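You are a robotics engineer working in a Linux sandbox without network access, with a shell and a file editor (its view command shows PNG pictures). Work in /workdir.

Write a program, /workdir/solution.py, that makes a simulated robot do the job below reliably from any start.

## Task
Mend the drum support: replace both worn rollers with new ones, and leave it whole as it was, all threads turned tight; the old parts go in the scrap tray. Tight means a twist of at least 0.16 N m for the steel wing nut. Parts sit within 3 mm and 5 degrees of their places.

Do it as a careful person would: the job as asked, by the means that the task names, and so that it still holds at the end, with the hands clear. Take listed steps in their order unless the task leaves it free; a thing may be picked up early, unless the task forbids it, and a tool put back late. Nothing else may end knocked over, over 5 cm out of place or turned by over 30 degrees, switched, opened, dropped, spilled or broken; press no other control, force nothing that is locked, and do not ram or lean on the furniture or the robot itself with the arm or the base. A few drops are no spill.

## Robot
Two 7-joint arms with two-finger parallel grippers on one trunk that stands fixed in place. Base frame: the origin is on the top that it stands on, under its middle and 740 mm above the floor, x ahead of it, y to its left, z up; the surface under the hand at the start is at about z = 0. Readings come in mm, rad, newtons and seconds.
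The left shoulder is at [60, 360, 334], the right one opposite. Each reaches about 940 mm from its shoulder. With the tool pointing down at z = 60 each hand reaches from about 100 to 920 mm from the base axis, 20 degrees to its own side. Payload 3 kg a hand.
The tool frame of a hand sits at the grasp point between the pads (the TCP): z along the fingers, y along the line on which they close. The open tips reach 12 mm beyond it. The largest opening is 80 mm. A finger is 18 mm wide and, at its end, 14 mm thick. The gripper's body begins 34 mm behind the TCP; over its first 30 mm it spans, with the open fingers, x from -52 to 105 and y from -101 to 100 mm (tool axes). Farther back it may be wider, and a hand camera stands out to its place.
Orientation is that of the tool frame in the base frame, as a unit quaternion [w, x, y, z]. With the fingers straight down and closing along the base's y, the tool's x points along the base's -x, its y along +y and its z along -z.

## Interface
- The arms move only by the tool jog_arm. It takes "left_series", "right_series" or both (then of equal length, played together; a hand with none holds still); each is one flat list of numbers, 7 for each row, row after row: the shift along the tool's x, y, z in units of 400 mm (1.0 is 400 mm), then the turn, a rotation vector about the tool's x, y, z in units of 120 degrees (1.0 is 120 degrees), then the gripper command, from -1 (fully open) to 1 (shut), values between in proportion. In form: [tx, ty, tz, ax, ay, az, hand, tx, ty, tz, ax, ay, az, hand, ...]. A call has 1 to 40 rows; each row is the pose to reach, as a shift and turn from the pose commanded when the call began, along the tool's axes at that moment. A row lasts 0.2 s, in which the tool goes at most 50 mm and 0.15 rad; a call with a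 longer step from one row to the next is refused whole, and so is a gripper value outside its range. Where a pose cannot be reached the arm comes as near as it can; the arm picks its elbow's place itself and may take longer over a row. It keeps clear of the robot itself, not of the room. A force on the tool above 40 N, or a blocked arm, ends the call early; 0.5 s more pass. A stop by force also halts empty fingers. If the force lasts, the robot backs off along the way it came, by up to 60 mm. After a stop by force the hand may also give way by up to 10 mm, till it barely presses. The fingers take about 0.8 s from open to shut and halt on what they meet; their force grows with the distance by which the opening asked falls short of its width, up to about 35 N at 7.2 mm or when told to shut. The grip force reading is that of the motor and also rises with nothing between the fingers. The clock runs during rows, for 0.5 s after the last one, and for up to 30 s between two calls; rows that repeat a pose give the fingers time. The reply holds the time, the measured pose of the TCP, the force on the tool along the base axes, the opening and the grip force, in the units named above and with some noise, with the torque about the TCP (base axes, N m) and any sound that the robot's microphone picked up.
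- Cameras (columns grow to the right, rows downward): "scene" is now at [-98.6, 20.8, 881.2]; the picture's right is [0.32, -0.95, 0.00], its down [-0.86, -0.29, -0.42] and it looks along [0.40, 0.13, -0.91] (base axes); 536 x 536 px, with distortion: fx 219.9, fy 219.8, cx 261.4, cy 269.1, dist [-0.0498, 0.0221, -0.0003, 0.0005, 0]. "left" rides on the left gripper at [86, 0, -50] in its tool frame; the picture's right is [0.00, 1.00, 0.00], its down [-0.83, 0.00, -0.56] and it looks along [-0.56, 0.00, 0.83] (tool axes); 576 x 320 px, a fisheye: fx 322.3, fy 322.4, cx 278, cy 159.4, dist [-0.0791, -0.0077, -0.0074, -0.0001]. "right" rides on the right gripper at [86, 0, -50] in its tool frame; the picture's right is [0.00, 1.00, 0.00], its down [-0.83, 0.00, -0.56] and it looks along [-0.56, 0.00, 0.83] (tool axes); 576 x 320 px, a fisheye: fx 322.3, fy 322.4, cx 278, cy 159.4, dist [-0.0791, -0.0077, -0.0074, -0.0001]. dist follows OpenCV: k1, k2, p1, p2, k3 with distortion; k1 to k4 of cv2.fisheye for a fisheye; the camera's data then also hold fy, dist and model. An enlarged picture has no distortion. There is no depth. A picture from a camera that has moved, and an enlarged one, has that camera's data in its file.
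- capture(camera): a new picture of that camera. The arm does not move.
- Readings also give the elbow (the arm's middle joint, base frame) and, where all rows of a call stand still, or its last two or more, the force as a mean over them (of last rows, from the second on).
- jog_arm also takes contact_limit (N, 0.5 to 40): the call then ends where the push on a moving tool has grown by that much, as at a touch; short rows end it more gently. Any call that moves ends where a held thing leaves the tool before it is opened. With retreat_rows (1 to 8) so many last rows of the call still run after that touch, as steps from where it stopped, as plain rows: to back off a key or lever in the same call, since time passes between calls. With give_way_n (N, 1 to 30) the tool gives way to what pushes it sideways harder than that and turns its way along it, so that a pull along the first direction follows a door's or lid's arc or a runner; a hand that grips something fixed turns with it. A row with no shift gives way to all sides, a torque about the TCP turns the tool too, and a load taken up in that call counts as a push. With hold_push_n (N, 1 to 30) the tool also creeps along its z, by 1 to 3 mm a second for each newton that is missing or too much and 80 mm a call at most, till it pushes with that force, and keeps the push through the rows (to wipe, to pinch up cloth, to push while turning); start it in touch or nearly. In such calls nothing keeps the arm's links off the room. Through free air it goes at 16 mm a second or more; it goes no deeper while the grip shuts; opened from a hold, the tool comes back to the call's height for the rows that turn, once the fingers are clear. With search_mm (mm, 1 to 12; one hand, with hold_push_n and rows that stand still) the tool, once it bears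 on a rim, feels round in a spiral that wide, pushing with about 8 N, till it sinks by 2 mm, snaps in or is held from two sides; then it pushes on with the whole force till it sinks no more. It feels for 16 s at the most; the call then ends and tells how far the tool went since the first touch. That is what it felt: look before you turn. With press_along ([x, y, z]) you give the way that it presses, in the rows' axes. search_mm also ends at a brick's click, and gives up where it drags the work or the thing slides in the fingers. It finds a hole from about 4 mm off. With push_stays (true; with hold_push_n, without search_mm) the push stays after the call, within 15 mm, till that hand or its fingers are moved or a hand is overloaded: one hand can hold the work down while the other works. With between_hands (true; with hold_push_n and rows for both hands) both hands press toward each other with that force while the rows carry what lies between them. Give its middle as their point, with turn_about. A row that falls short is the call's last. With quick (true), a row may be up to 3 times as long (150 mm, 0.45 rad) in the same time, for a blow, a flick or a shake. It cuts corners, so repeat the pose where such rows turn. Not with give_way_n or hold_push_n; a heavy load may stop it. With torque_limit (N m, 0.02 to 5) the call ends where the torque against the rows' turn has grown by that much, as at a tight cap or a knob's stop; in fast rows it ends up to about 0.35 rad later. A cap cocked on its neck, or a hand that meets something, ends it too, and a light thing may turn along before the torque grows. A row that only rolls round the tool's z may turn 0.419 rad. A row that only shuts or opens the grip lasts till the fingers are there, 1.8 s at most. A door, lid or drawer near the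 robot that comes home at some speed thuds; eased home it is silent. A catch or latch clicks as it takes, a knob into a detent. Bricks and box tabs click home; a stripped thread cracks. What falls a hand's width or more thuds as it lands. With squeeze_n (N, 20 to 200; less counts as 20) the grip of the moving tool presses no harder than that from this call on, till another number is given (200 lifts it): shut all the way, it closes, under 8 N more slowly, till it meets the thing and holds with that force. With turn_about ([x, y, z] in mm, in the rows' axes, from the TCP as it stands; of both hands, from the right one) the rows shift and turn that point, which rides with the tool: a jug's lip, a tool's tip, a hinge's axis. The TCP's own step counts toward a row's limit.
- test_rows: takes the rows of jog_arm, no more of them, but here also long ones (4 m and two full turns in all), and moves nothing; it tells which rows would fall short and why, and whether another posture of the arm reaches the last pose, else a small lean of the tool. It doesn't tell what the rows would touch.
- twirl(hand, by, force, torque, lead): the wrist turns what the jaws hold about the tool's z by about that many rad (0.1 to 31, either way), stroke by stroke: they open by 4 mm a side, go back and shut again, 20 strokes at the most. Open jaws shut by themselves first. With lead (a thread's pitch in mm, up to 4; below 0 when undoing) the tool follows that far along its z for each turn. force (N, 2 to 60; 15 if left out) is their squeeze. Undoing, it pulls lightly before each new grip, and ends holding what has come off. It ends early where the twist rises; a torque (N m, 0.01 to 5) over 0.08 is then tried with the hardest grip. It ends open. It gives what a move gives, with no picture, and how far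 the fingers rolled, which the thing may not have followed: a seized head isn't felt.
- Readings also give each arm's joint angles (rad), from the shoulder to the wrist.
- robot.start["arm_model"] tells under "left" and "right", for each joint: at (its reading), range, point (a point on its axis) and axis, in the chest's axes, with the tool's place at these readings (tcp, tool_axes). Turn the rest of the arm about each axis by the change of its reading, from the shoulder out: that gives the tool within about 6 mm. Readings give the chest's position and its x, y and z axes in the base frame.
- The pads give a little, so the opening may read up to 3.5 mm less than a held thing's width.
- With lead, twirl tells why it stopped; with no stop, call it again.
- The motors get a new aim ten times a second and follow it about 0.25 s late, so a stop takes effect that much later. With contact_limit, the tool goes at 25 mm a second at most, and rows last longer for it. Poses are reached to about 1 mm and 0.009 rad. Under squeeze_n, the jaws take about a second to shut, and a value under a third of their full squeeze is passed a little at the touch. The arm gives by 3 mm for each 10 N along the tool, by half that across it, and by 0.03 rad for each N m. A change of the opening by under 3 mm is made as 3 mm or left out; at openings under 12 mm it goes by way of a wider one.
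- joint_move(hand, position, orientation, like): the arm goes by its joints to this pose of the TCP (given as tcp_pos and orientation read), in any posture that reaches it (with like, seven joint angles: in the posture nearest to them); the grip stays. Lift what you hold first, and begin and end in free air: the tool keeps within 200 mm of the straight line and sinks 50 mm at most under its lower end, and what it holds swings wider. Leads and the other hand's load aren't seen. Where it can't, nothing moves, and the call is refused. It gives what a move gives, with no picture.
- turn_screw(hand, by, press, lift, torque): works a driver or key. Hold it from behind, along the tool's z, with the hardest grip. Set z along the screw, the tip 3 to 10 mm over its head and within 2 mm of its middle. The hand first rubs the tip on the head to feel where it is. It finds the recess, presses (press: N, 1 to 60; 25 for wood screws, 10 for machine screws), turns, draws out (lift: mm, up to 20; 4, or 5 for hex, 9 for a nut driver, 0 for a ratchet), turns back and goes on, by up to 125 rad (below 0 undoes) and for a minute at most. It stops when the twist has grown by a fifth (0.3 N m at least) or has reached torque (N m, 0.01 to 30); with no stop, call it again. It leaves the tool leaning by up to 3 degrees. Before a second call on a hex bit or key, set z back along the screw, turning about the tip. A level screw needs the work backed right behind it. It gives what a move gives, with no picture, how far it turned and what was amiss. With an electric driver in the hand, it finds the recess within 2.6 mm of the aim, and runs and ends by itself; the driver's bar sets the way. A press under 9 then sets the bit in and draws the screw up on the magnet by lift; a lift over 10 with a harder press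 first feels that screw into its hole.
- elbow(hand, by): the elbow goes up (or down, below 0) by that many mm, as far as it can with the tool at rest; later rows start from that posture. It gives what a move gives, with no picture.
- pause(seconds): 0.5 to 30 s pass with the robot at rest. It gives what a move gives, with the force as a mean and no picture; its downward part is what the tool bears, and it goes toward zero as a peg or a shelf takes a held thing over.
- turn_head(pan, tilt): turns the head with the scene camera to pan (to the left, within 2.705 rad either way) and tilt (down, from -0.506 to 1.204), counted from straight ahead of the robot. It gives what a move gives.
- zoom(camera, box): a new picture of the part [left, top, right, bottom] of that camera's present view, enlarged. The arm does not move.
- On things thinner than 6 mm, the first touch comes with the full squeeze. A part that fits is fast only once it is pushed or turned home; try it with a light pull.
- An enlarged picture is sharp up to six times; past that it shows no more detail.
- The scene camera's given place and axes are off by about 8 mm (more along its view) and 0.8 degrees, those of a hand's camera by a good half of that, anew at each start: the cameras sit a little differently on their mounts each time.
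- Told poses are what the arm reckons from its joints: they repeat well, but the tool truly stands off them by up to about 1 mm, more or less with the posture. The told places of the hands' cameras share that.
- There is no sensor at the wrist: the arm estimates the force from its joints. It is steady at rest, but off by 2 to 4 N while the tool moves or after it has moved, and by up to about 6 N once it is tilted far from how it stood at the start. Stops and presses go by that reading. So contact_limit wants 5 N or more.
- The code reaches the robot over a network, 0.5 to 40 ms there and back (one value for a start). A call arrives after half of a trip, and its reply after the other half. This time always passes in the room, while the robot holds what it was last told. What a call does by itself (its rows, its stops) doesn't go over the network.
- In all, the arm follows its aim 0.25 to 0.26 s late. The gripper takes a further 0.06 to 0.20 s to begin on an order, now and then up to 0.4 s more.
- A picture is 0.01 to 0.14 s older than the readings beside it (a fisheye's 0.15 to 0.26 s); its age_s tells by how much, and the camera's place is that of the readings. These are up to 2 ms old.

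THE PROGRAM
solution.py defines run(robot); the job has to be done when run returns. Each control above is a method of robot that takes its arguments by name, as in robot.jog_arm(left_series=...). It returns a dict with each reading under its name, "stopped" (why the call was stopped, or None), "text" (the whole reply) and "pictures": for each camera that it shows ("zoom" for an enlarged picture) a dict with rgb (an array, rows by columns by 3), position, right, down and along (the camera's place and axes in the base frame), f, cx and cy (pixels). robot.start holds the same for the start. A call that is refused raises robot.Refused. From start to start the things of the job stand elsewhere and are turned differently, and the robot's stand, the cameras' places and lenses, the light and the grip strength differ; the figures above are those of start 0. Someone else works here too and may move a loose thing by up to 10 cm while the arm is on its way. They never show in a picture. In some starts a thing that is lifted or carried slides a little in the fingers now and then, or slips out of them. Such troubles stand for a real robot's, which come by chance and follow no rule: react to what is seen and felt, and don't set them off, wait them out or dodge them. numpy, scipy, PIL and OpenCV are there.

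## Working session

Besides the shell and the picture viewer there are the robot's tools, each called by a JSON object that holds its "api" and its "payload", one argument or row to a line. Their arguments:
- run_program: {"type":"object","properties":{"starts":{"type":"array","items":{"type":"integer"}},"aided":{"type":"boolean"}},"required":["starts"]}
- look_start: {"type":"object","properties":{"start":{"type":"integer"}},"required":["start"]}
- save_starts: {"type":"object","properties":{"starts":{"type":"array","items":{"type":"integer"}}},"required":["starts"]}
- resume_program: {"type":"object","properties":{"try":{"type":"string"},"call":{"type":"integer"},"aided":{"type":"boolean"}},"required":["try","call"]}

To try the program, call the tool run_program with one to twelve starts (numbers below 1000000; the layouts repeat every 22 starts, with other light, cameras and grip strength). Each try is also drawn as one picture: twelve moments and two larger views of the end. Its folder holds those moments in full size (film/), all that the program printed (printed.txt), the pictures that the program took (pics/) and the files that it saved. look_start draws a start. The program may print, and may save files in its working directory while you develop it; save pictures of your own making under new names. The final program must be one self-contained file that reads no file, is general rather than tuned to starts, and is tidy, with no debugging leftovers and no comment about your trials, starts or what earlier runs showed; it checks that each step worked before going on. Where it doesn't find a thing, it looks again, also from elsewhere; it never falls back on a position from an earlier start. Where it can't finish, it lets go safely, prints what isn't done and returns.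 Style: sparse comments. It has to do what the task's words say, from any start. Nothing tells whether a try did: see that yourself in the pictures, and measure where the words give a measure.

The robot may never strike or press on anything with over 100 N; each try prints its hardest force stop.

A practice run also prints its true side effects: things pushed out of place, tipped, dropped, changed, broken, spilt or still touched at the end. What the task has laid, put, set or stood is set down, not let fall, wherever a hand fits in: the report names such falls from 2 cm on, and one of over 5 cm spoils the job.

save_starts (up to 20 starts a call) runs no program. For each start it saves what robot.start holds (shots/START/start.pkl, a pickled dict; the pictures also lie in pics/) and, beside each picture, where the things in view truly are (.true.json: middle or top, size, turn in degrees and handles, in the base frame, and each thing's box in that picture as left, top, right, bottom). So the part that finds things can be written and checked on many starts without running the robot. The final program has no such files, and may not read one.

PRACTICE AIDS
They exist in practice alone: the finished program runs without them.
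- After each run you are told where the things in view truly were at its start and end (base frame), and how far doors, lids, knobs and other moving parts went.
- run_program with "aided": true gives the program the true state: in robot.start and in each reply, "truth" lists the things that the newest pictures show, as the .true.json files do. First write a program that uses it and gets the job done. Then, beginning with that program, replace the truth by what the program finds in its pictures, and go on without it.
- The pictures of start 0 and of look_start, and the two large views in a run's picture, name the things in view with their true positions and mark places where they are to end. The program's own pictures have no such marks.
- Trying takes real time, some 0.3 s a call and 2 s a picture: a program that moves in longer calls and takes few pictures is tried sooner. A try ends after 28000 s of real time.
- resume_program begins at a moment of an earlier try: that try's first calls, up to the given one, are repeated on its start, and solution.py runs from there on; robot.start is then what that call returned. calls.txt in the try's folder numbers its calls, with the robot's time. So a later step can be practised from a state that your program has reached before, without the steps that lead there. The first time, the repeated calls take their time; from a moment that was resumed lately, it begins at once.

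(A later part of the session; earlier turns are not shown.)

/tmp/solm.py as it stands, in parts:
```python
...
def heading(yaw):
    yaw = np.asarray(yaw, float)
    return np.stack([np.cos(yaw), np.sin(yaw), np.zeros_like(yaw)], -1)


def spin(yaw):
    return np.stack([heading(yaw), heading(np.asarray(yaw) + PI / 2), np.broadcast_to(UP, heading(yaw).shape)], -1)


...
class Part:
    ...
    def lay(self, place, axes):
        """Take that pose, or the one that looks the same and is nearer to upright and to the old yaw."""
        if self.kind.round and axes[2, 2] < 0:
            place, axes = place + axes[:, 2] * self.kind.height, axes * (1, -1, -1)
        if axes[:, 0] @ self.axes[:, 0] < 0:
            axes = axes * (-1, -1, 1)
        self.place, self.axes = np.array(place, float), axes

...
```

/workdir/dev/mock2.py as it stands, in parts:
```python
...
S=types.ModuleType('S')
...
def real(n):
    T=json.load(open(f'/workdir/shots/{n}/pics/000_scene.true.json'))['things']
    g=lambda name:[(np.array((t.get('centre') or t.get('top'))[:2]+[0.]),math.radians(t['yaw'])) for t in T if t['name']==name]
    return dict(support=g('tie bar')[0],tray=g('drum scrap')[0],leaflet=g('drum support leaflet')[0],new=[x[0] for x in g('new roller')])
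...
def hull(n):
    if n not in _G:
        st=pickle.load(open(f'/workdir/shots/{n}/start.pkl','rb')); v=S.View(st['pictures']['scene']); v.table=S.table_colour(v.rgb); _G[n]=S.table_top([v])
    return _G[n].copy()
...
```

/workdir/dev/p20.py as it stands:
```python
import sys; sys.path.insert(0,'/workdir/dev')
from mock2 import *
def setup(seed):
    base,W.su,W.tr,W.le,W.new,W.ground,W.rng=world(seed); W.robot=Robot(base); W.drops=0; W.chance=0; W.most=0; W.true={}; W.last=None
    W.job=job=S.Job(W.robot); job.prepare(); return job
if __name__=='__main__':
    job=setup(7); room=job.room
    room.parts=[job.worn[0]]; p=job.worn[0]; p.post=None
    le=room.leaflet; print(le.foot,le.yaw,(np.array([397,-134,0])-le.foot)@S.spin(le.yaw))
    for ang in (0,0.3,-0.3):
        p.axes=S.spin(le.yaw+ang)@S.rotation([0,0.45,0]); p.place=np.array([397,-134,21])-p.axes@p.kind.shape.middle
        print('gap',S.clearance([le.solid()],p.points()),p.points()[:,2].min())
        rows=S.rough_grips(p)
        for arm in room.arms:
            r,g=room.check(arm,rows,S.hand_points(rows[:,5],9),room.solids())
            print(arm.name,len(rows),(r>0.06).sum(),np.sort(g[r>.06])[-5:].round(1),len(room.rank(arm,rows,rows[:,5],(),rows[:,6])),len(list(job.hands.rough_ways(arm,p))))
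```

```bash
cd /workdir; cat src/c_tint.py; cat dev/p21.py; ls shots | head -80 | tr '\n' ' '
```

```text
# ---------------------------------------------------------------- finding things by their colours

# Bounds on log red/green, log blue/green and log green, each counted from the table's own.
TINTS = dict(table=[(-0.1, 0.075), (-0.12, 0.11), (-9, 9)], brown=[(0.19, 0.48), (-0.25, 0.09), (-1.3, 0.45)],
             brass=[(0.03, 0.6), (-9, -0.3), (-9, 9)], black=[(0.03, 0.3), (0.0, 0.4), (-9, -0.65)],
             cream=[(0.08, 0.24), (0.02, 0.2), (0.0, 9)], blue=[(-9, 0.03), (0.3, 9), (-9, 9)],
             red=[(0.5, 9), (-9, 9), (-9, 9)], steel=[(0.03, 0.22), (0.09, 0.33), (-0.9, 9)],
             paper=[(0.06, 0.26), (0.05, 0.3), (-0.25, 9)])


def chroma(rgb):
    red, green, blue = np.moveaxis(np.log(cv2.GaussianBlur(rgb.astype(np.float32), (0, 0), 0.8) + 4), -1, 0)
    return np.dstack([red - green, blue - green, green])


def table_colour(rgb, share=0.02):
    """The chroma of the green table top, if it fills that share of the picture."""
    colours = chroma(rgb).reshape(-1, 3)
    red, blue, light = colours.T
    green = (red + blue < -0.19) & (red > -0.3) & (red < 0.16) & (blue < -0.07) & (light > 3.5)
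    for _ in range(3):
        if green.mean() < 0.01:
            return None
        table = np.median(colours[green], 0)
        green = (np.hypot(red - table[0], blue - table[1]) < 0.08) & (light > 3.5)
    return table if green.mean() > share and table[0] + table[1] < -0.15 else None


def tint(view, name):
    """From 0 to 1, how much each pixel has that tint; with a leading minus, how much it lacks it."""
    if name not in view.cache:
        if name[0] == "-":
            view.cache[name] = 1 - tint(view, name[1:])
        else:
            colours, (low, high) = chroma(view.rgb) - view.table, np.transpose(TINTS[name])
            margin = (np.minimum(colours - low, high - colours) / (0.05, 0.06, 0.2)).min(-1)
            view.cache[name] = np.clip(0.5 + margin, 0, 1).astype(np.float32)
    return view.cache[name]


def tint_at(views, name, points):
    return np.max([sample(tint(view, name), view.project(points)) for view in views], 0)


def rate(views, swatches, places, yaws):
    """How well swatches, each a tint and its points, fit at each of the places with each of the yaws."""
    turns = spin(yaws).swapaxes(1, 2)
    shares = [tint_at(views, name, places[:, None, None] + points @ turns).mean(-1) for name, points in swatches]
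    return np.mean(shares, 0)


def locate(views, swatches, places, yaws):
    """The best fit of the swatches near any of the places and yaws: score, place and yaw."""
    yaws = np.array(yaws, float)
    if len(places) > 1500:
        places = places[np.argsort(-rate(views, swatches[:1], places, yaws[:1])[:, 0])[:1500]]
    for pitch in (4, 2, 1, 0):
        scores = rate(views, swatches, places, yaws)
        weights = np.exp((scores - scores.max()) / 0.004) if pitch < 2 else scores == scores.max()
        i, j = np.unravel_index(scores.argmax(), scores.shape)
        weights = weights * (flat_distance(places, places[i]) < 15)[:, None] * (np.abs(yaws - yaws[j]) < 0.2)
        place, yaw = np.average(places, 0, weights.sum(1)), np.average(yaws, 0, weights.sum(0))
        places = place + grid(span(3, 1), span(3, 1), [0]) * pitch
        yaws = yaw + span(3 if len(yaws) > 1 else 0, 1) * pitch * 0.008
    return scores.max(), place, yaw


def ring(radius, z, count=12):
    return heading(np.arange(count) * 2 * PI / count) * radius + UP * z


def outline(x, y, z):
    return np.vstack([grid(np.linspace(-x, x, 9)[1:-1], [-y, y], [z]), grid([-x, x], np.linspace(-y, y, 7)[1:-1], [z])])


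SUPPORT_SWATCHES = [
    ("blue", grid([-6, 6], [0], [88])), ("blue", grid(np.linspace(-70, 70, 8), [-8, 8], [81])),
    ("-blue", grid(np.linspace(-70, 70, 8), [-21, 21], [81])), ("red", ring(6, 56, 4) + (0, 45, 0)),
    ("brown", np.vstack([ring(22, 50)[[2, 3, 4, 8, 9, 10]] + (x, 0, 0) for x in (-HALF_SPAN, HALF_SPAN)])),
    ("-table", outline(124, 49, PLATE_TOP) + (0, 17, 0)), ("table", outline(138, 63, 10) + (0, 17, 0))]
TRAY_SWATCHES = [("red", ring(25, 20, 6)), ("red", outline(83, 53, Tray.RIM)), ("-red", outline(93, 63, Tray.RIM))]
ROLLER_SWATCHES = [("black", ring(25, 22)), ("cream", ring(11, 29)), ("table", ring(40, 15))]
LEAFLET_SWATCHES = [
    ("-table", ring(5, 5, 3)), ("paper", on_sheet(np.linspace(-190, 190, 9), [6])),
    ("paper", on_sheet([-203, 203], np.linspace(15, 285, 6))),
    ("table", on_sheet(np.linspace(-190, 190, 9), [0]) - (0, 10, 0)),
    ("table", on_sheet([-222, 222], np.linspace(0, 120, 5))),
    ("paper", on_sheet(np.linspace(-150, 150, 4), [60, 130, 200, 280]))]


def table_top(views):
    """Rows of x, y, bare radius and distance from the table's edge, for places on the table."""
    xs, ys = np.arange(-200, 900, 4.0), np.arange(-800, 800, 4.0)
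    plane = grid(xs, ys, [0]).reshape(len(xs), len(ys), 3)
    bare = (cv2.GaussianBlur(tint_at(views, "table", plane), (0, 0), 1) > 0.5).astype(np.uint8)
    count, labels, sizes, _ = cv2.connectedComponentsWithStats(cv2.morphologyEx(bare, cv2.MORPH_OPEN, np.ones((5, 5))))
    if count < 2:
        raise Trouble("the table is not to be seen")
    bare = (labels == 1 + sizes[1:, 4].argmax()).astype(np.uint8)
    hull = cv2.fillConvexPoly(np.zeros_like(bare), cv2.convexHull(cv2.findNonZero(bare)), 1)
    hull[[0, -1]] = hull[:, [0, -1]] = 0
    rooms = [4 * cv2.distanceTransform(mask, cv2.DIST_L2, 5) for mask in (bare, hull)]
    ground = np.dstack([plane[..., :2], *rooms])[::4, ::4].reshape(-1, 4)
    return ground[ground[:, 3] > 0]


def evidence(view, kind, known):
    """Where the picture has the tint of that kind, leaving out the known things, each given by its points."""
    image = tint(view, kind.tint).copy()
    if kind.tint == "steel":
        xx, xy, yy = np.moveaxis(cv2.GaussianBlur(view.gradients(0.7), (0, 0), 4), -1, 0)
        corners = np.sqrt(np.maximum((xx + yy) / 2 - np.hypot((xx - yy) / 2, xy), 0))
        image *= corners / (corners + 0.05)
    for points in known:
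        if ((points - view.position) @ view.axes[:, 2]).min() > 20:
            hull = cv2.convexHull(view.project(points).clip(-2000, 2000).round().astype(np.int32))
            cv2.fillConvexPoly(image, hull, 0)
            cv2.polylines(image, [hull], True, 0, 4)
    return image


def tinted(views, kind, axes, place, solids):
    """The share of a part in that pose that shows the tint of its kind."""
    points = place + kind.shape.core() @ axes.T
    values = np.concatenate([tint_at([view], kind.tint, points)[view.shows(points, solids)] for view in views])
    return values.sum() / (len(values) + 1)


def suspects(views, kind, places, known, solids):
    """Of the places, those where the views show something of that kind's tint; likeliest first."""
    size = 2.5 if kind.lean else 1.0
    probes = places[:, None] + np.vstack([np.eye(3), -np.eye(3), np.zeros(3)]) * (4, 4, 3) * size
    votes = np.array([sample(evidence(view, kind, known), view.project(probes)).mean(1) for view in views])
    total, found = votes.sum(0), []
    while len(found) < 60 and total.max() > 0.1:
        i = total.argmax()
        total[np.linalg.norm(places - places[i], axis=1) < 14 * size] = 0
        seen = np.array([view.shows(places[i, None], solids, start=14)[0] for view in views])
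        found.append((np.sqrt(votes[seen, i]).sum() / (seen.sum() + 0.7) + 0.1 * (places[i, 2] < 24), i))
    return [(score, places[i]) for score, i in sorted(found, reverse=True) if score > 0.3]


def lie_of_bar(views, start, known):
    """The middle, yaw and pitch of the line near start along which the views show the tie bar's blue."""
    images = [cv2.GaussianBlur(evidence(view, BAR, known), (0, 0), 5 * view.scale(start)) - 0.3 for view in views]
    random = np.random.default_rng(0)
    best, spread = np.array([*start, 0, 0]), np.array([60, 60, 25, 2, 0.3])
    for _ in range(14):
        guesses = best + spread * random.normal(size=(4000, 5))
        along = heading(guesses[:, 3]) * np.cos(guesses[:, 4:]) + UP * np.sin(guesses[:, 4:])
        points = guesses[:, None, :3] + along[:, None] * np.linspace(-108, 108, 19)[:, None]
        scores = sum(sample(image, view.project(points)) for view, image in zip(views, images)).sum(1)
        guesses = guesses[np.argsort(np.maximum(-points[..., 2].min(1), 0) - scores)[:40]]
        best, misses = guesses[0], guesses - guesses[0]
        misses[:, 3] = wrap(misses[:, 3], PI)
        spread = 1.3 * np.sqrt((misses ** 2).mean(0))
    return best[:3], best[3], best[4]
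"""Parts that have come to rest against something: is there a plan to take them?"""
import sys; sys.path.insert(0,'/workdir/dev')
from p20 import *
def true_leaflet(le):
    back=S.heading(le.yaw+np.pi/2); front=UP*math.sin(le.SLOPE)-back*math.cos(le.SLOPE)
    box=S.prism(le.foot+back*le.DEPTH/2,0,le.HEIGHT,(le.WIDTH/2,le.DEPTH/2),le.yaw)
    return lambda p:np.maximum(box(p),(p-le.foot)@front)
def study(seed,n=int(os.environ.get('N',8))):
    with contextlib.redirect_stdout(io.StringIO()): job=setup(seed)
    room,rng,out=job.room,np.random.default_rng(seed),[]
    allparts=room.parts
    for kind in (S.NUT,S.SLEEVE,S.WORN,S.BAR):
        mounted=[p for p in allparts if p.post is not None and p.kind.seat<kind.seat]
        things=dict(leaflet=[true_leaflet(room.leaflet)],tray=[S.prism(room.tray.centre,0,35,(76,46),room.tray.yaw,12)],support=room.support.solids()+[m.solid() for m in mounted],trunk=room.trunk)
        count=0
        while count<(n if kind is not S.BAR else n//2):
            p=S.Part(kind,room.support.centre+S.heading(rng.uniform(-3.2,3.2))*rng.uniform(60,300),rng.uniform(-3.2,3.2))
            tilt=rng.choice([0,0,126] if kind is S.BAR else [0,90,127] if kind is S.NUT else [0,90])
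            p.axes=p.axes@S.rotation([math.radians(tilt),0,0]); settle(p)
            gaps=lambda:{k:float(S.clearance(v,p.points())) for k,v in things.items()}
            if min(gaps().values())<2: continue
            d=S.heading(rng.uniform(-3.2,3.2)); run=0
            while run<(300 if kind.round else 80) and min(gaps().values())>0.6:
                s=max(min(gaps().values())*0.8,0.5); p.place+=d*s; run+=s
            g=gaps(); hit=min(g,key=g.get)
            if g[hit]>0.6 or W.ground[S.flat_distance(W.ground,p.centre).argmin(),3]<20: continue
            count+=1
            err=np.r_[rng.normal(size=2)*4,0] if hit in('leaflet','trunk') else np.r_[rng.normal(size=2)*1,0]
            p.place+=err; room.parts=mounted+[p]; H=job.hands
            how='plain' if any(H.can_take(a,p,k) for a in room.arms for k in (S.upright(kind),kind)) else 'rough' if any(next(H.rough_ways(a,p),None) for a in room.arms) else 'strip' if mounted and any(next(H.rough_ways(a,p,mounted),None) for a in room.arms) else 'NONE'
            if how=='NONE' and not kind.lean:
                pl=p.place.copy()
                try: how='drag' if any(H.drag(a,p) for a in room.arms) else how
                except S.OutOfReach: how='dragfail'
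                p.lost=False; p.place=pl
            rel=(p.centre-room.leaflet.foot)@S.spin(room.leaflet.yaw) if hit=='leaflet' else (p.centre-room.support.centre)@S.spin(room.support.yaw) if hit=='support' else (p.centre-room.tray.centre)@S.spin(room.tray.yaw) if hit=='tray' else p.centre
            out.append((seed,kind.name,int(tilt),hit,how,np.round(rel[:2]).tolist(),p.place,p.axes))
    return out
if __name__=='__main__':
    import multiprocessing as mp
    with mp.Pool(2) as P: R=sum(P.map(study,[int(a) for a in sys.argv[1:]],1),[])
    pickle.dump(R,open('/tmp/contact.pkl','wb'))
    C=collections.defaultdict(collections.Counter)
    for r in R: C[r[3],r[1]][r[4]]+=1
    for k in sorted(C): print(k,dict(C[k]))
    for r in R:
        if r[4]=='NONE': print(r[:6])
0 1 10 11 12 13 14 15 16 17 18 19 2 20 200 201 202 203 204 205 206 207 208 209 21 210 211 212 213 214 215 216 217 218 219 22 220 221 222 223 224 225 226 227 228 229 23 230 231 232 233 234 235 236 237 238 239 24 240 241 242 243 244 245 246 247 248 249 25 250 251 252 253 254 255 256 257 258 259 26 
```

```bash
cd /workdir; cat dev/mock2.py; cat dev/corners.py; cat dev/drops.py; cat tools_layouts.py | head -40
```

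```text
"""Planner-only runs: python dev/mock2.py first count [drop chance] ; seeds <22 are the real layouts."""
import sys,os,json,pickle,time,math,io,contextlib,traceback,collections
os.environ['OMP_NUM_THREADS']=os.environ['OPENBLAS_NUM_THREADS']='1'
sys.path.insert(0,'/workdir/dev')
import numpy as np, types
from scipy.spatial.transform import Rotation as Rot
S=types.ModuleType('S')
src=''.join(open(f'/workdir/src/{n}.py').read() for n in ['a_core','b_arms','b_plan','c_view','c_tint','c_eyes','d_hands','e_job'])
open('/tmp/solm.py','w').write(src); exec(compile(src,'/tmp/solm.py','exec'),S.__dict__)
UP=S.UP
def real(n):
    T=json.load(open(f'/workdir/shots/{n}/pics/000_scene.true.json'))['things']
    g=lambda name:[(np.array((t.get('centre') or t.get('top'))[:2]+[0.]),math.radians(t['yaw'])) for t in T if t['name']==name]
    return dict(support=g('tie bar')[0],tray=g('drum scrap')[0],leaflet=g('drum support leaflet')[0],new=[x[0] for x in g('new roller')])
_G={}
def hull(n):
    if n not in _G:
        st=pickle.load(open(f'/workdir/shots/{n}/start.pkl','rb')); v=S.View(st['pictures']['scene']); v.table=S.table_colour(v.rgb); _G[n]=S.table_top([v])
    return _G[n].copy()
def world(seed):
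    rng=np.random.default_rng(seed); seed=seed%22 if seed>=1100 else seed; base=seed if seed<22 else int(rng.choice([0,1,4,6,12,14,21,17])); L=real(base); ground=hull(base)
    def make(L):
        c,y=L['leaflet']
        return S.Support(*L['support']),S.Tray(*L['tray']),S.Leaflet(c-96.5*S.heading(y+np.pi/2),y)
    if seed>=22:
        c0,y0=L['support']
        for _ in range(5000):
            c,y=c0+np.r_[rng.normal(size=2)*15,0],y0+rng.normal()*0.05
            def moved(p,o): return c+S.spin(y-o['support'][1])@(p-o['support'][0])+np.r_[rng.normal(size=2)*25,0]
            o=[real(rng.integers(22)) for _ in range(4)]
            L=dict(support=(c,y),tray=(moved(o[0]['tray'][0],o[0]),y+rng.normal()*0.4),leaflet=(moved(o[1]['leaflet'][0],o[1]),y+rng.normal()*0.18),new=[moved(o[2]['new'][0],o[2]),moved(o[3]['new'][1],o[3])])
            if base in(12,21) or rng.random()<.15:
                L['tray']=(c-rng.uniform(230,330)*S.heading(y+rng.normal()*.3),y+rng.normal()*.4); L['new']=[c+rng.uniform(130,380)*S.heading(rng.uniform(-3.2,3.2)) for _ in 'ab']
            su,tr,le=make(L); tp=tr.centre+S.Tray.SHAPE.points@S.spin(tr.yaw).T; rp=[p+S.ring(29,15) for p in L['new']]; sp=su.centre+(S.outline(130,55,10)+(0,17,0))@S.spin(su.yaw).T
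            cl=S.clearance; trunk=S.trunk_solids()
            edge=lambda P:min(ground[S.flat_distance(ground,p).argmin(),3]-S.flat_distance(ground,p).min() for p in P[::3])
            if cl([le.solid()],sp)>30 and cl(su.solids()+[le.solid()]+trunk,tp)>30 and all(cl(su.solids()+[le.solid(),S.prism(tr.centre,0,40,(88,58),tr.yaw)]+trunk,r)>30 for r in rp) and np.linalg.norm(L['new'][0]-L['new'][1])>100 and edge(tp)>20 and all(edge(r)>30 for r in rp) and max(np.linalg.norm(p) for p in L['new']+[tr.centre])<800: break
    su,tr,le=make(L)
    things=su.solids()+[S.prism(tr.centre,0,40,(88,58),tr.yaw),le.solid()]+[S.prism(p,0,30,radius=29) for p in L['new']]+S.trunk_solids()
    ground[:,2]=np.clip(S.clearance(things,(ground[:,:3]*(1,1,0)+3*UP)[:,None])-8,0,ground[:,3])
    return base,su,tr,le,L['new'],ground,rng
class Robot:
    class Refused(Exception): pass
    def __init__(s,n):
        s.start=pickle.load(open(f'/workdir/shots/{n}/start.pkl','rb')); s.st={}; s.calls=0
        for h in ('left','right'):
            a=S.Arm(s,h); s.st[h]=dict(p=a.tcp,R=a.axes,w=80,hold=0,yaw=a.pose[3],chain=a.chain,q=a.joints)
    def reply(s,text=''):
        s.calls+=1; r=dict(stopped=None,text=text)
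        for h,a in s.st.items():
            q=Rot.from_matrix(a['R']).as_quat(); r.update({h+'_tcp_pos':a['p'].copy(),h+'_orientation':[q[3],*q[:3]],h+'_gripper_width':a['w'],h+'_joint angles':a['q']})
        return r
    def elbow(s,**k): return s.reply()
    test_rows=elbow
    def jog_arm(s,**k):
        h='left' if 'left_series' in k else 'right'; a=s.st[h]; rows=np.array(k[h+'_series']).reshape(-1,7); assert len(rows)<=40
        p0,R0=a['p'].copy(),a['R'].copy()
        for r in rows:
            p=p0+R0@r[:3]*400; R=R0@Rot.from_rotvec(r[3:6]*2*np.pi/3).as_matrix(); w=40*(1-r[6])
            rv=Rot.from_matrix(a['R'].T@R).as_rotvec(); assert np.linalg.norm(p-a['p'])<=50 and (np.linalg.norm(rv)<=.15 or (abs(rv[2])<.419 and np.linalg.norm(rv[:2])<.02)),(p-a['p'],rv)
            a['yaw']+=S.wrap(math.atan2(R[1,1],R[0,1])-math.pi/2-a['yaw']); a['p'],a['R']=p,R; a['w']=max(w,a['hold'])
        q,ok=a['chain'].joints_for(np.array([[*a['p'],a['yaw'],math.asin(a['R'][2,0])]])); a['q']=q[0]
        return s.reply('' if ok[0] else 'out of reach')
W=types.SimpleNamespace()
class Cams:
    def __init__(s,*a): s.first={None:None}; s.errors={}
    def capture(s,arm): return types.SimpleNamespace(arm=arm)
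    def zoom(s,arm,*a): return types.SimpleNamespace(arm=arm)
S.Cameras=Cams; E=S.Eyes; H=S.Hands
def chart(s):
    r=s.room; r.ground,r.support,r.tray,r.leaflet=W.ground,W.su,W.tr,W.le; s.rollers=W.new; return []
E.chart=chart; E.align=lambda s,su:None
E.overview=lambda s:[s.room.park(a) for a in s.room.arms]
S.locate=lambda *a:(1,W.su.centre,W.su.yaw)
S.calibrate=lambda sights,su:(W.su,np.zeros(6),1)
types.SimpleNamespace
class V:
    def __init__(s,arm): s.arm=arm
    def corrected(s,e): return s
Cams.capture=lambda s,arm:V(arm); Cams.zoom=lambda s,arm,*a:V(arm)
S.match=lambda *a,**k:[(1,S.spin(W.su.yaw),None)]
E.spot_tray=E.is_bare=E.spot=lambda *a:True
E.held=lambda *a:None
S.fit_edges=lambda *a,**k:(0,1); S.tinted=lambda *a:1
def settle(part):
    """The nearest stable way of lying on the table."""
    k=part.kind; a=part.axes; tilt=math.degrees(math.acos(np.clip(a[2,2],-1,1)))
    if k is S.BAR: goal=0 if tilt<88 else 126
    elif k is S.NUT: goal=0 if tilt<50 else 90 if 80<tilt<100 else 127
    else: goal=0 if min(tilt,180-tilt)<45 else 90
    if k is S.BAR: axes=S.spin(part.yaw)@S.rotation([math.radians(goal)*np.sign(a[2,1] or 1),0,0])
    else: axes=S.spin(math.atan2(a[1,2],a[0,2])+np.pi/2 if goal else part.yaw)@S.rotation([math.radians(goal),0,0])
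    c=part.centre; part.axes=axes; part.place=c-axes@k.shape.middle; part.place[2]-=part.points()[:,2].min()
def examine(s,views,part,centre,*a):
    p=S.copy.copy(W.true.pop(part,part))
    if p.post is None and p.points()[:,2].min()<10: settle(p)
    return 2,p.axes,p.place
E.examine=examine
E.guesses=lambda s,views,part:[W.true.get(part,part).centre]
def close_on(s,arm,part,pose,width,play):
    W.robot.st[arm.name]['hold']=width if play==2.5 else arm.opening-10; part.done=False
    arm.move(S.at_height(arm.pose,pose[2])); arm.grip(0)
H.close_on=close_on
def lower(arm,z): arm.move(S.at_height(arm.pose,z)); return 0
H.lower=staticmethod(lower)
_tip=H.tip_back
def tip(s,arm,bar):
    r=_tip(s,arm,bar)
    if r: bar.stand(bar.centre*(1,1,0),bar.yaw)
    return r
H.tip_back=tip
_turn=H.turn_nut
H.turn_nut=lambda s,arm,yaw,**k:_turn(s,arm,yaw,**k) and arm.load.place[2]>S.NUT.seat
_play=S.Arm.play
def play(s,poses,openings,**k):
    poses=np.array(poses,float); part=s.load; rng=W.rng
    if part and W.drops<W.most and not k and (poses[-1,2]>s.pose[2]+15 or np.linalg.norm(poses[-1,:2]-s.pose[:2])>60) and rng.random()<W.chance:
        W.drops+=1; n=rng.integers(len(poses))+1; _play(s,poses[:n],0); room=W.job.room; kind=part.kind
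        for i in range(2000):
            p=S.Part(kind,s.tcp*(1,1,0)+np.r_[rng.normal(size=2)*rng.choice([15,50,110]),0],rng.uniform(-3.2,3.2) if kind is not S.BAR else s.pose[3]+rng.normal()*.4)
            p.axes=p.axes@S.rotation([math.radians(rng.choice([0,0,126] if kind is S.BAR else [0,90,127] if kind is S.NUT else [0,0,90])),0,0]); settle(p)
            g=W.ground[S.flat_distance(W.ground,p.centre).argmin()]
            if S.clearance(room.solids([part])+room.trunk,p.points())>0 and g[3]>30 and not room.tray.holds(p.centre): break
        W.true[part]=p; W.last=(kind.name,np.round(p.centre).tolist(),round(math.degrees(math.acos(p.axes[2,2]))))
        print('DROP',*W.last); W.robot.st[s.name]['hold']=0
        return _play(s,poses[n-1:n],0)
    return _play(s,poses,openings,**k)
S.Arm.play=play
def one(seed,chance=0,most=1,verbose=False):
    base,W.su,W.tr,W.le,W.new,W.ground,W.rng=world(seed); W.robot=Robot(base); W.drops=0; W.chance=chance; W.most=most; W.true={}; W.last=None
    o=io.StringIO(); t=time.process_time(); res='OK'
    with contextlib.redirect_stdout(sys.stdout if verbose else o):
        W.job=job=S.Job(W.robot)
        try: job.work(); job.withdraw()
        except S.Trouble as e: res='FAIL '+str(e)
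        except Exception: res='CRASH '+traceback.format_exc()[-600:]
    L=[l for l in o.getvalue().split('\n') if l.startswith(('Setback','While')) and 'slipped' not in l]
    return f"{seed} base {base} {res} calls {W.robot.calls} {time.process_time()-t:.0f}s {job.worker and job.worker.name} {W.last or ''} {dict(collections.Counter(L)) or ''}"
if __name__=='__main__':
    a,n=int(sys.argv[1]),int(sys.argv[2]); ch=float(sys.argv[3]) if len(sys.argv)>3 else 0
    if n==1: print(one(a,ch,verbose=True)); print(W.su.centre,W.su.yaw,W.tr.centre,W.tr.yaw,W.le.foot,W.le.yaw,W.new)
    else:
        import multiprocessing as mp, functools
        with mp.Pool(2) as P:
            for r in P.imap(functools.partial(one,chance=ch),range(a,a+n)): print(r,flush=True)

# ================================================================ practice: leave parts right against obstacles
CORNER_MOST, CORNER_CHANCE = 5, 0.75
_set_aside, _cornered = Hands.set_aside, []
def _corner(self, arm, takers=()):
    room, part = self.room, arm.load
    rng = _STATE.setdefault('rng', np.random.default_rng(int(abs(SPY.start['left_tcp_pos'][0]) * 10) + 1))
    part.place, part.axes = arm.carried(arm.pose)
    if part in _cornered or len(_cornered) >= CORNER_MOST or not part.standing or rng.random() > CORNER_CHANCE:
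        _cornered.append(part) if part not in _cornered and len(_cornered) > 99 else None
        return _set_aside(self, arm, takers)
    kind = part.kind
    half = {'wing nut': 11, 'sleeve': 10.5, 'tie bar': 14}.get(kind.name, 29)
    for _ in range(60):
        what = rng.choice(['leaflet', 'leaflet', 'support', 'tray'] if kind is not BAR else ['support'])
        if what == 'leaflet':
            yaw = room.leaflet.yaw; place = room.leaflet.foot + spin(yaw) @ (rng.uniform(-200, 200), rng.uniform(-8, 6) - half * 0.6, 50)
        elif what == 'support':
            yaw = room.support.yaw; place = room.support.centre + spin(yaw) @ (rng.uniform(-90, 90), rng.choice([-38 - half - 2, 72 + half + 2]), 22)
        else:
            yaw = room.tray.yaw; place = room.tray.centre + spin(yaw) @ (rng.uniform(-60, 60), rng.choice([-1, 1]) * (58 + half + 1), 36)
        yaws = turns_of([yaw + arm.pose[3] - part.yaw], PI) if kind is BAR else np.arange(-5.0, 5.0, PI / 24)
        poses = np.array([[*(place - arm.carried(np.array([0, 0, 0, y, arm.pose[4]]))[0]), y, arm.pose[4]] for y in yaws])
        wide = min(80, arm.width + 8)
        poses = room.rank(arm, poses, wide)
        if not len(poses) or min([flat_distance(place, p.place) - p.kind.reach for p in room.resting() if p.post is None], default=99) < kind.reach + 30:
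            continue
        try:
            pose = room.travel(arm, poses[:3])
        except OutOfReach:
            continue
        arm.move(pose, step=10)
        _cornered.append(part)
        say('  CORNER', SPY.n, kind.name, what, R(place, 0))
        self.release(arm, wide)
        part.place, part.lost = place, True
        raise Setback('cornered')
    return _set_aside(self, arm, takers)
Hands.set_aside = _corner
wrap_method(Hands, 'drag', lambda r, s, arm, part: say('  DRAG', SPY.n, r, arm.name))

# ================================================================ practice: let go of carried parts on purpose
DROP_CHANCE, DROP_MOST, DROP_KINDS = 0.3, 5, None
_play, _drops = Arm.play, []
def _dropping_play(self, poses, openings, **options):
    poses = np.array(poses, float)
    rng = _STATE.setdefault('rng', np.random.default_rng(int(abs(SPY.start['left_tcp_pos'][0]) * 10) + 1))
    part = self.load
    rising = part and poses[-1, 2] > self.pose[2] + 15
    going = part and np.linalg.norm(poses[-1, :2] - self.pose[:2]) > 60
    if (rising or going) and not options and np.all(np.array(openings) == 0) and len(_drops) < DROP_MOST \
            and (DROP_KINDS is None or part.kind.name in DROP_KINDS) and rng.random() < DROP_CHANCE / 2:
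        k = int(rng.integers(max(1, len(poses) // 3), len(poses) + 1)) if rising else int(rng.integers(1, min(len(poses), 6) + 1))
        _drops.append(part)
        wide = min(80, self.width + 8)
        say('  DROP', SPY.n, part.kind.name, R(poses[k - 1], 0))
        self.load = None
        _play(self, [*poses[:k], poses[k - 1]], [0] * (k - 1) + [wide] * 2)
        self.load = part
        jog = self.robot.jog_arm
        self.robot.jog_arm = lambda **kw: dict(jog(**kw), stopped='stopped in row 1: the held thing left the tool')
        try:
            return _play(self, [poses[k - 1]], 0)
        finally:
            del self.robot.jog_arm
    return _play(self, poses, openings, **options)
Arm.play = _dropping_play
import json,pickle,numpy as np
for s in range(22):
    t=json.load(open(f'shots/{s}/pics/000_scene.true.json'))['things']
    d=pickle.load(open(f'shots/{s}/start.pkl','rb'))
    print('---',s,'L',d['left_tcp_pos'],'R',d['right_tcp_pos'],'head',d['head pan, tilt'],'chest',d['chest position'],'cam',d['pictures']['scene']['position'], d['pictures']['scene']['rgb'].shape, d['pictures']['scene']['f'],d['pictures']['left']['f'])
    for x in sorted(t,key=lambda x:x['name']):
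        print('   ',x['name'],x.get('centre',x.get('top')),x['size'],x['yaw'],x.get('foot_top_z'))
```

```bash
cd /workdir; cat > dev/p22.py <<'EOF'
import sys; sys.path.insert(0,'/workdir/dev')
from mock2 import *
import cv2
tiles=[]
for n in range(22):
    g=hull(n); L=real(n)
    im=np.full((360,400,3),255,np.uint8)
    px=lambda p:(int(200-p[1]/5),int(250-p[0]/5))
    for r in g: cv2.circle(im,px(r),1,(150,220,150) if r[2]>0 else (200,200,200),-1)
    c,y=L['support']
    P=[c+S.spin(y)@(a,b,0) for a,b in((-700,-375),(700,-375),(700,485),(-700,485))]
    for a,b in zip(P,P[1:]+P[:1]): cv2.line(im,px(a),px(b),(255,0,0),1)
    for s in(-360,360): cv2.circle(im,px((60,s)),15,(0,0,255),1)
    cv2.circle(im,px((0,0)),10,(0,0,0),1)
    cv2.line(im,px(c-130*S.heading(y)),px(c+130*S.heading(y)),(0,0,0),3)
    cv2.circle(im,px(L['tray'][0]),12,(0,0,255),-1); cv2.circle(im,px(L['leaflet'][0]),8,(255,0,255),-1)
    for p in L['new']: cv2.circle(im,px(p),5,(0,0,0),-1)
    cv2.putText(im,str(n),(5,20),0,0.7,(0,0,0),2); tiles.append(im)
tiles+=[np.full_like(tiles[0],255)]*2
cv2.imwrite('/tmp/lay.png',cv2.resize(np.vstack([np.hstack(tiles[i:i+6]) for i in range(0,24,6)]),None,fx=.8,fy=.8,interpolation=cv2.INTER_AREA))
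EOF
python dev/p22.py
```

```text
(no output)
```

View /tmp/lay.png

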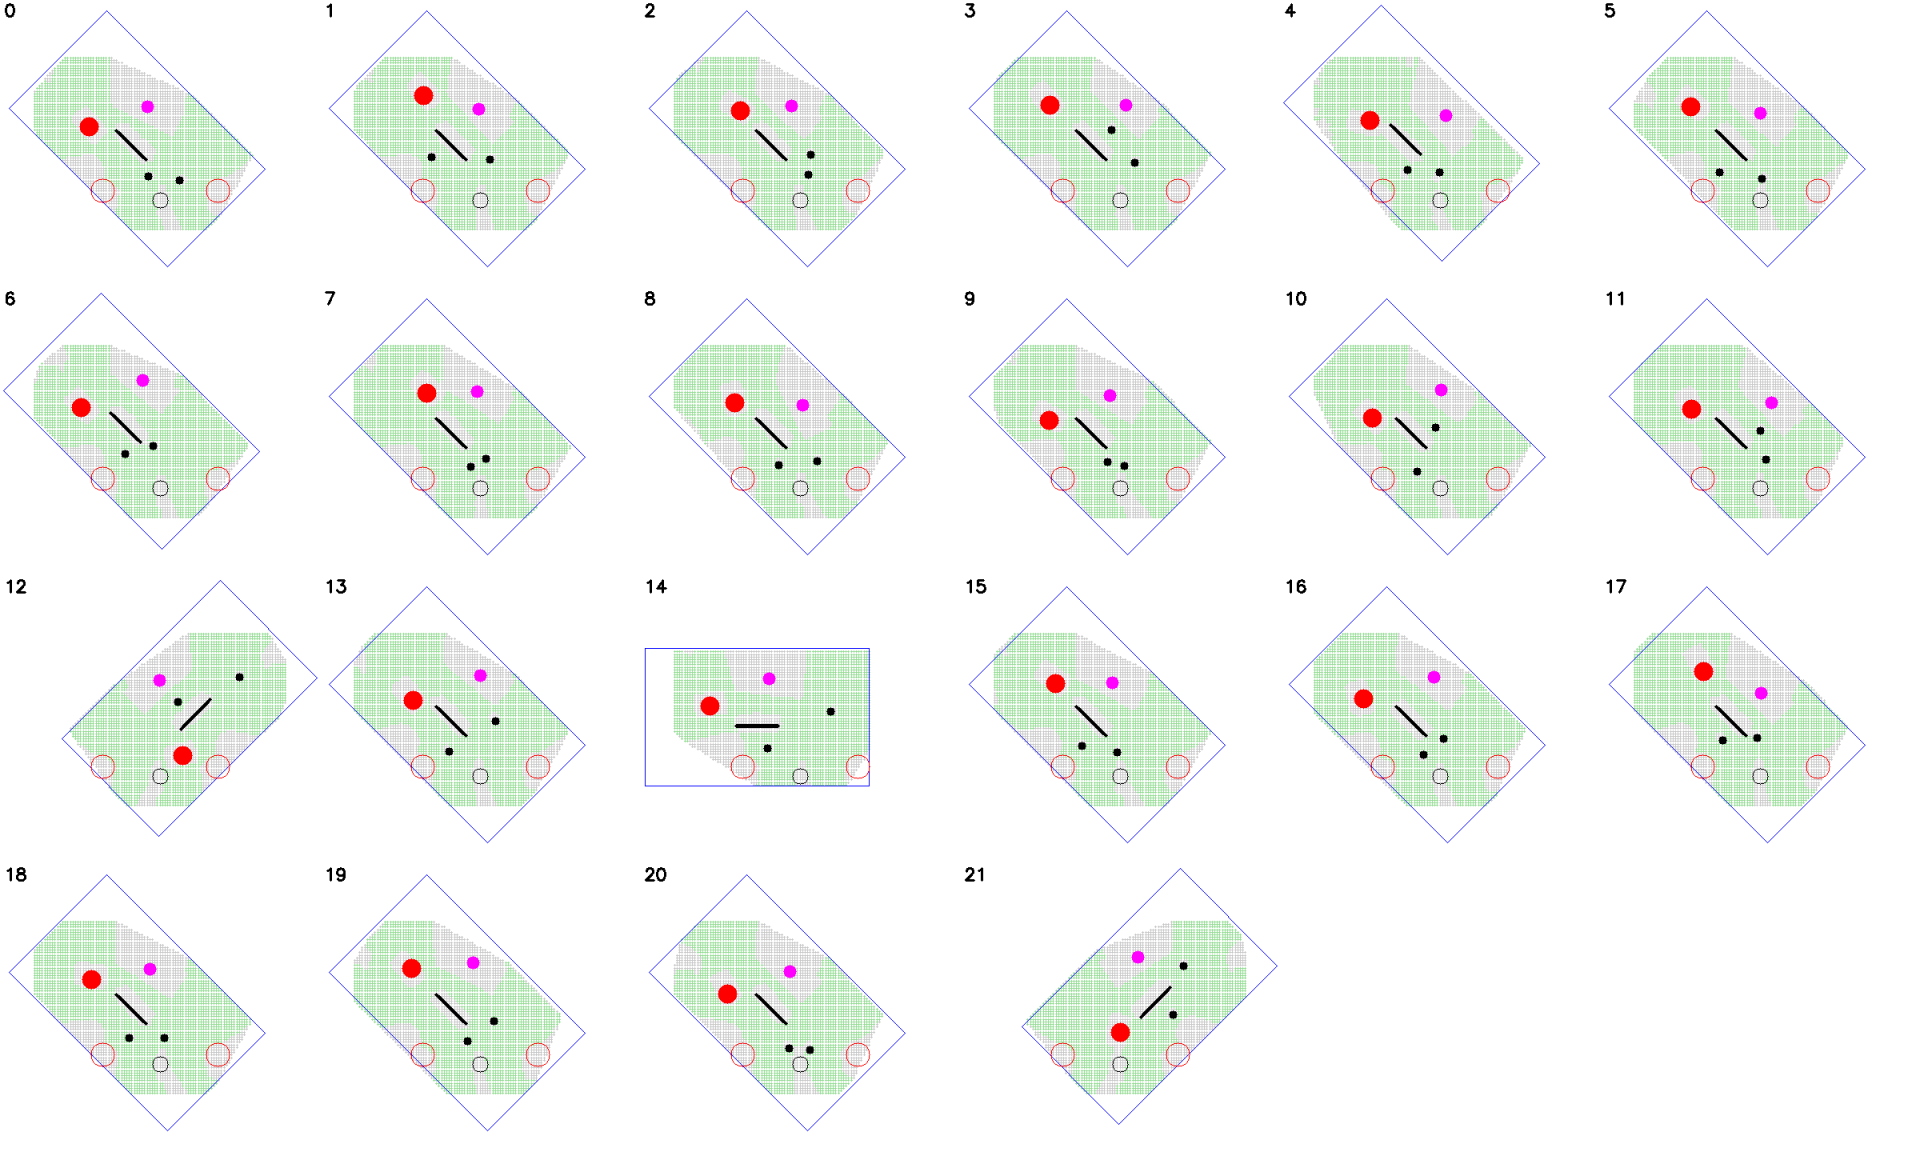

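```bash
cd /workdir; grep -n -E "swing|Next|Setback|stop" runs/054_start29/trace.txt | sed -n 1,200p | cut -c1-190 | awk 'NR>0' | tail -70; sed -n 440,470p runs/054_start29/calls.txt | cut -c1-120
```

```text
28:60 Next: take off the wing nut
31:126 Setback: cornered
32:126 Next: find the wing nut
42:147 Next: take off the wing nut
45:221 Setback: cornered
46:221 Next: find the wing nut
55:257 Next: take off the tie bar
58:273 Setback: cornered
59:273 Next: find the tie bar
63:301 Next: take off the sleeve
66:316 Next: take off the sleeve
69:331 Setback: cornered
70:331 Next: find the sleeve
78:362 Next: take off the worn roller
80:  stop 372 stopped in row 13 (left hand): the held thing left the tool; the commanded pose is now the measured one
82:372 Setback: the worn roller slipped out of the left hand
83:372 Next: find the worn roller
93:400 Next: stand the worn roller on the table
94:  stop 407 stopped in row 1 (left hand): the force on the tool passed its limit at 40 N (the readings are from after the stop); the commanded pose is now the mea
99:436 Next: stand the worn roller on the table
101:  swing 448 left 104 -> 30 elbow [120.0, 347.0, 655.0] pose [424.9, 501.4, 143.1, -6.7, -0.3] j [2.1, 0.1, -2.3, 2.8, 1.1, 0.4, -1.7]
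102:  swing 450 left 30 -> 100 elbow [199.0, 476.0, 606.0] pose [426.6, 494.5, 134.9, -0.7, 0.8] j [2.1, -0.4, -2.2, 2.3, -0.8, 1.4, -0.2]
103:  swing 451 left 100 -> 34 elbow [206.0, 412.0, 622.0] pose [426.7, 494.3, 135.2, -0.7, 0.8] j [2.6, -0.3, -2.7, 2.4, -0.7, 1.3, -0.3]
104:  swing 453 left 34 -> 97 elbow [247.0, 481.0, 573.0] pose [426.2, 494.3, 59.8, -0.7, 0.8] j [2.3, -0.5, -2.5, 2.3, -0.9, 1.3, -0.1]
108:476 Next: take off the worn roller
113:  swing 483 left 18 -> 261 elbow [-67.0, 157.0, 556.0] pose [358.6, 258.8, 160.0, -1.6, 0.5] j [2.5, 0.8, -1.7, 2.8, 0.5, 0.8, -1.5]
114:  swing 484 left 261 -> 103 elbow [11.0, 270.0, 644.0] pose [358.8, 258.9, 159.9, -1.6, 0.5] j [2.8, 0.4, -2.2, 2.9, -0.2, 0.7, -1.0]
115:  swing 487 left 41 -> 118 elbow [35.0, 180.0, 606.0] pose [278.7, 115.4, 74.5, -1.7, 0.7] j [2.1, 0.4, -1.0, 2.6, -0.1, 0.8, -0.6]
117:  swing 490 left 137 -> 43 elbow [71.0, 258.0, 644.0] pose [278.9, 115.0, 135.2, -1.7, 0.7] j [2.4, 0.1, -1.3, 2.6, -0.3, 1.0, -0.5]
118:  swing 493 left 44 -> 108 elbow [57.0, 246.0, 640.0] pose [273.0, 207.7, 134.8, 0.4, 0.7] j [2.3, 0.4, -1.9, 2.8, 0.8, 1.2, 0.1]
119:  swing 494 left 108 -> 43 elbow [81.0, 306.0, 656.0] pose [272.9, 207.7, 134.6, 0.4, 0.7] j [2.8, 0.2, -2.4, 2.8, 0.6, 1.1, 0.2]
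121:498 Setback: cornered
122:498 Next: find the worn roller
123:  swing 505 left 120 -> 228 elbow [-130.0, 230.0, 566.0] pose [314.0, 194.7, 200.0, -3.4, -0.0] j [2.9, 0.9, -2.1, 2.9, 0.9, 1.0, -3.5]
124:  swing 510 left 228 -> 383 elbow [-192.0, 171.0, 421.0] pose [287.3, 163.1, 199.9, -1.5, 0.0] j [2.7, 1.4, -1.9, 2.9, 1.2, 1.5, -1.6]
125:  swing 511 left 383 -> 307 elbow [-179.0, 210.0, 499.0] pose [287.7, 163.1, 200.3, -1.5, 0.0] j [2.9, 1.1, -2.0, 2.9, 1.1, 1.2, -1.5]
126:  swing 512 left 307 -> 413 elbow [-215.0, 191.0, 385.0] pose [260.3, 132.8, 199.7, 0.5, -0.0] j [2.8, 1.5, -1.9, 2.9, 1.3, 1.6, 0.5]
127:  swing 517 left 402 -> 336 elbow [-175.0, 177.0, 469.0] pose [300.5, 183.1, 200.2, -0.7, -0.0] j [2.7, 1.2, -1.9, 2.9, 1.1, 1.3, -0.9]
128:  swing 518 left 336 -> 270 elbow [-158.0, 217.0, 530.0] pose [300.7, 183.1, 200.2, -0.7, -0.0] j [2.8, 1.0, -2.0, 2.9, 1.0, 1.1, -0.8]
129:  swing 520 left 260 -> 171 elbow [-87.0, 246.0, 602.0] pose [340.5, 233.0, 200.0, -1.9, 0.0] j [2.8, 0.7, -2.3, 2.9, 0.7, 0.9, -2.0]
136:  swing 529 left 145 -> 266 elbow [-99.0, 177.0, 553.0] pose [317.8, 169.6, 134.8, -0.7, 0.0] j [2.6, 0.8, -1.7, 2.9, 1.2, 0.9, -0.9]
137:  swing 530 left 266 -> 146 elbow [-28.0, 249.0, 628.0] pose [317.5, 169.7, 134.5, -0.7, 0.0] j [2.8, 0.5, -2.0, 2.9, 0.9, 0.6, -0.6]
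138:  swing 531 left 146 -> 273 elbow [-104.0, 175.0, 547.0] pose [317.6, 169.3, 135.4, 0.9, 0.0] j [2.6, 0.9, -1.7, 2.9, 1.2, 0.9, 0.7]
139:  swing 532 left 273 -> 148 elbow [-30.0, 248.0, 627.0] pose [317.3, 169.8, 135.1, 0.9, 0.0] j [2.8, 0.5, -2.0, 2.9, 0.9, 0.6, 0.9]
146:  swing 542 left 136 -> 202 elbow [-69.0, 217.0, 598.0] pose [309.0, 152.9, 134.8, -1.3, 0.0] j [2.7, 0.6, -1.8, 2.9, 1.0, 0.7, -1.3]
149:546 Next: put the worn roller in the scrap tray
150:  swing 550 left 117 -> 56 elbow [43.0, 306.0, 656.0] pose [366.6, 313.9, 135.2, -3.2, -0.0] j [2.8, 0.3, -2.6, 3.0, 0.4, 0.4, -3.3]
158:575 Next: put the worn roller in the scrap tray
163:599 Next: put the worn roller in the scrap tray
164:  swing 605 left 34 -> 109 elbow [-79.0, 336.0, 629.0] pose [321.3, 144.5, 256.2, 0.5, -0.0] j [0.2, -0.6, 0.6, 2.8, 0.4, 0.9, 0.9]
165:  swing 606 left 109 -> 36 elbow [-37.0, 393.0, 644.0] pose [321.3, 144.7, 255.9, 0.5, -0.0] j [0.5, -0.6, 0.2, 2.8, 0.1, 0.9, 1.1]
172:626 Next: fit the new roller
178:650 Next: fit the new roller
184:673 Next: fit the sleeve
190:693 Next: fit the sleeve
195:719 Next: fit the sleeve
201:737 Next: fit the tie bar
203:747 Next: find the tie bar
207:777 Next: fit the tie bar
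212:809 Next: fit the tie bar
218:829 Next: fit the wing nut
220:  stop 841 stopped in row 6 (left hand): the held thing left the tool; the commanded pose is now the measured one
221:841 Setback: the wing nut is slipping out of the left hand
222:842 Next: find the wing nut
232:867 Next: fit the wing nut
238:  torque 0.23 -0.21 stopped in row 33 
240:934 Next: fit the wing nut
245:966 Next: fit the wing nut
251:  torque 0.23 -0.12 stopped in row 13 
253:1033 Next: check the work
440 695.7 s elbow
441 698.8 s jog_arm
442 699.7 s elbow
443 701.2 s jog_arm
444 704.4 s jog_arm
445 706.0 s jog_arm
446 706.9 s jog_arm
447 709.1 s jog_arm
448 710.7 s elbow
449 710.7 s test_rows
450 713.7 s jog_arm
451 715.1 s elbow
452 715.1 s capture
453 716.7 s jog_arm
454 721.3 s jog_arm
455 722.3 s jog_arm
456 723.4 s jog_arm
457 724.5 s jog_arm
458 725.6 s elbow
459 725.6 s test_rows
460 728.0 s jog_arm
461 728.8 s elbow
462 728.8 s zoom
463 729.8 s elbow
464 729.8 s test_rows
465 732.7 s jog_arm
466 733.5 s elbow
467 736.5 s jog_arm
468 737.3 s elbow
469 737.3 s zoom
470 738.3 s elbow
```

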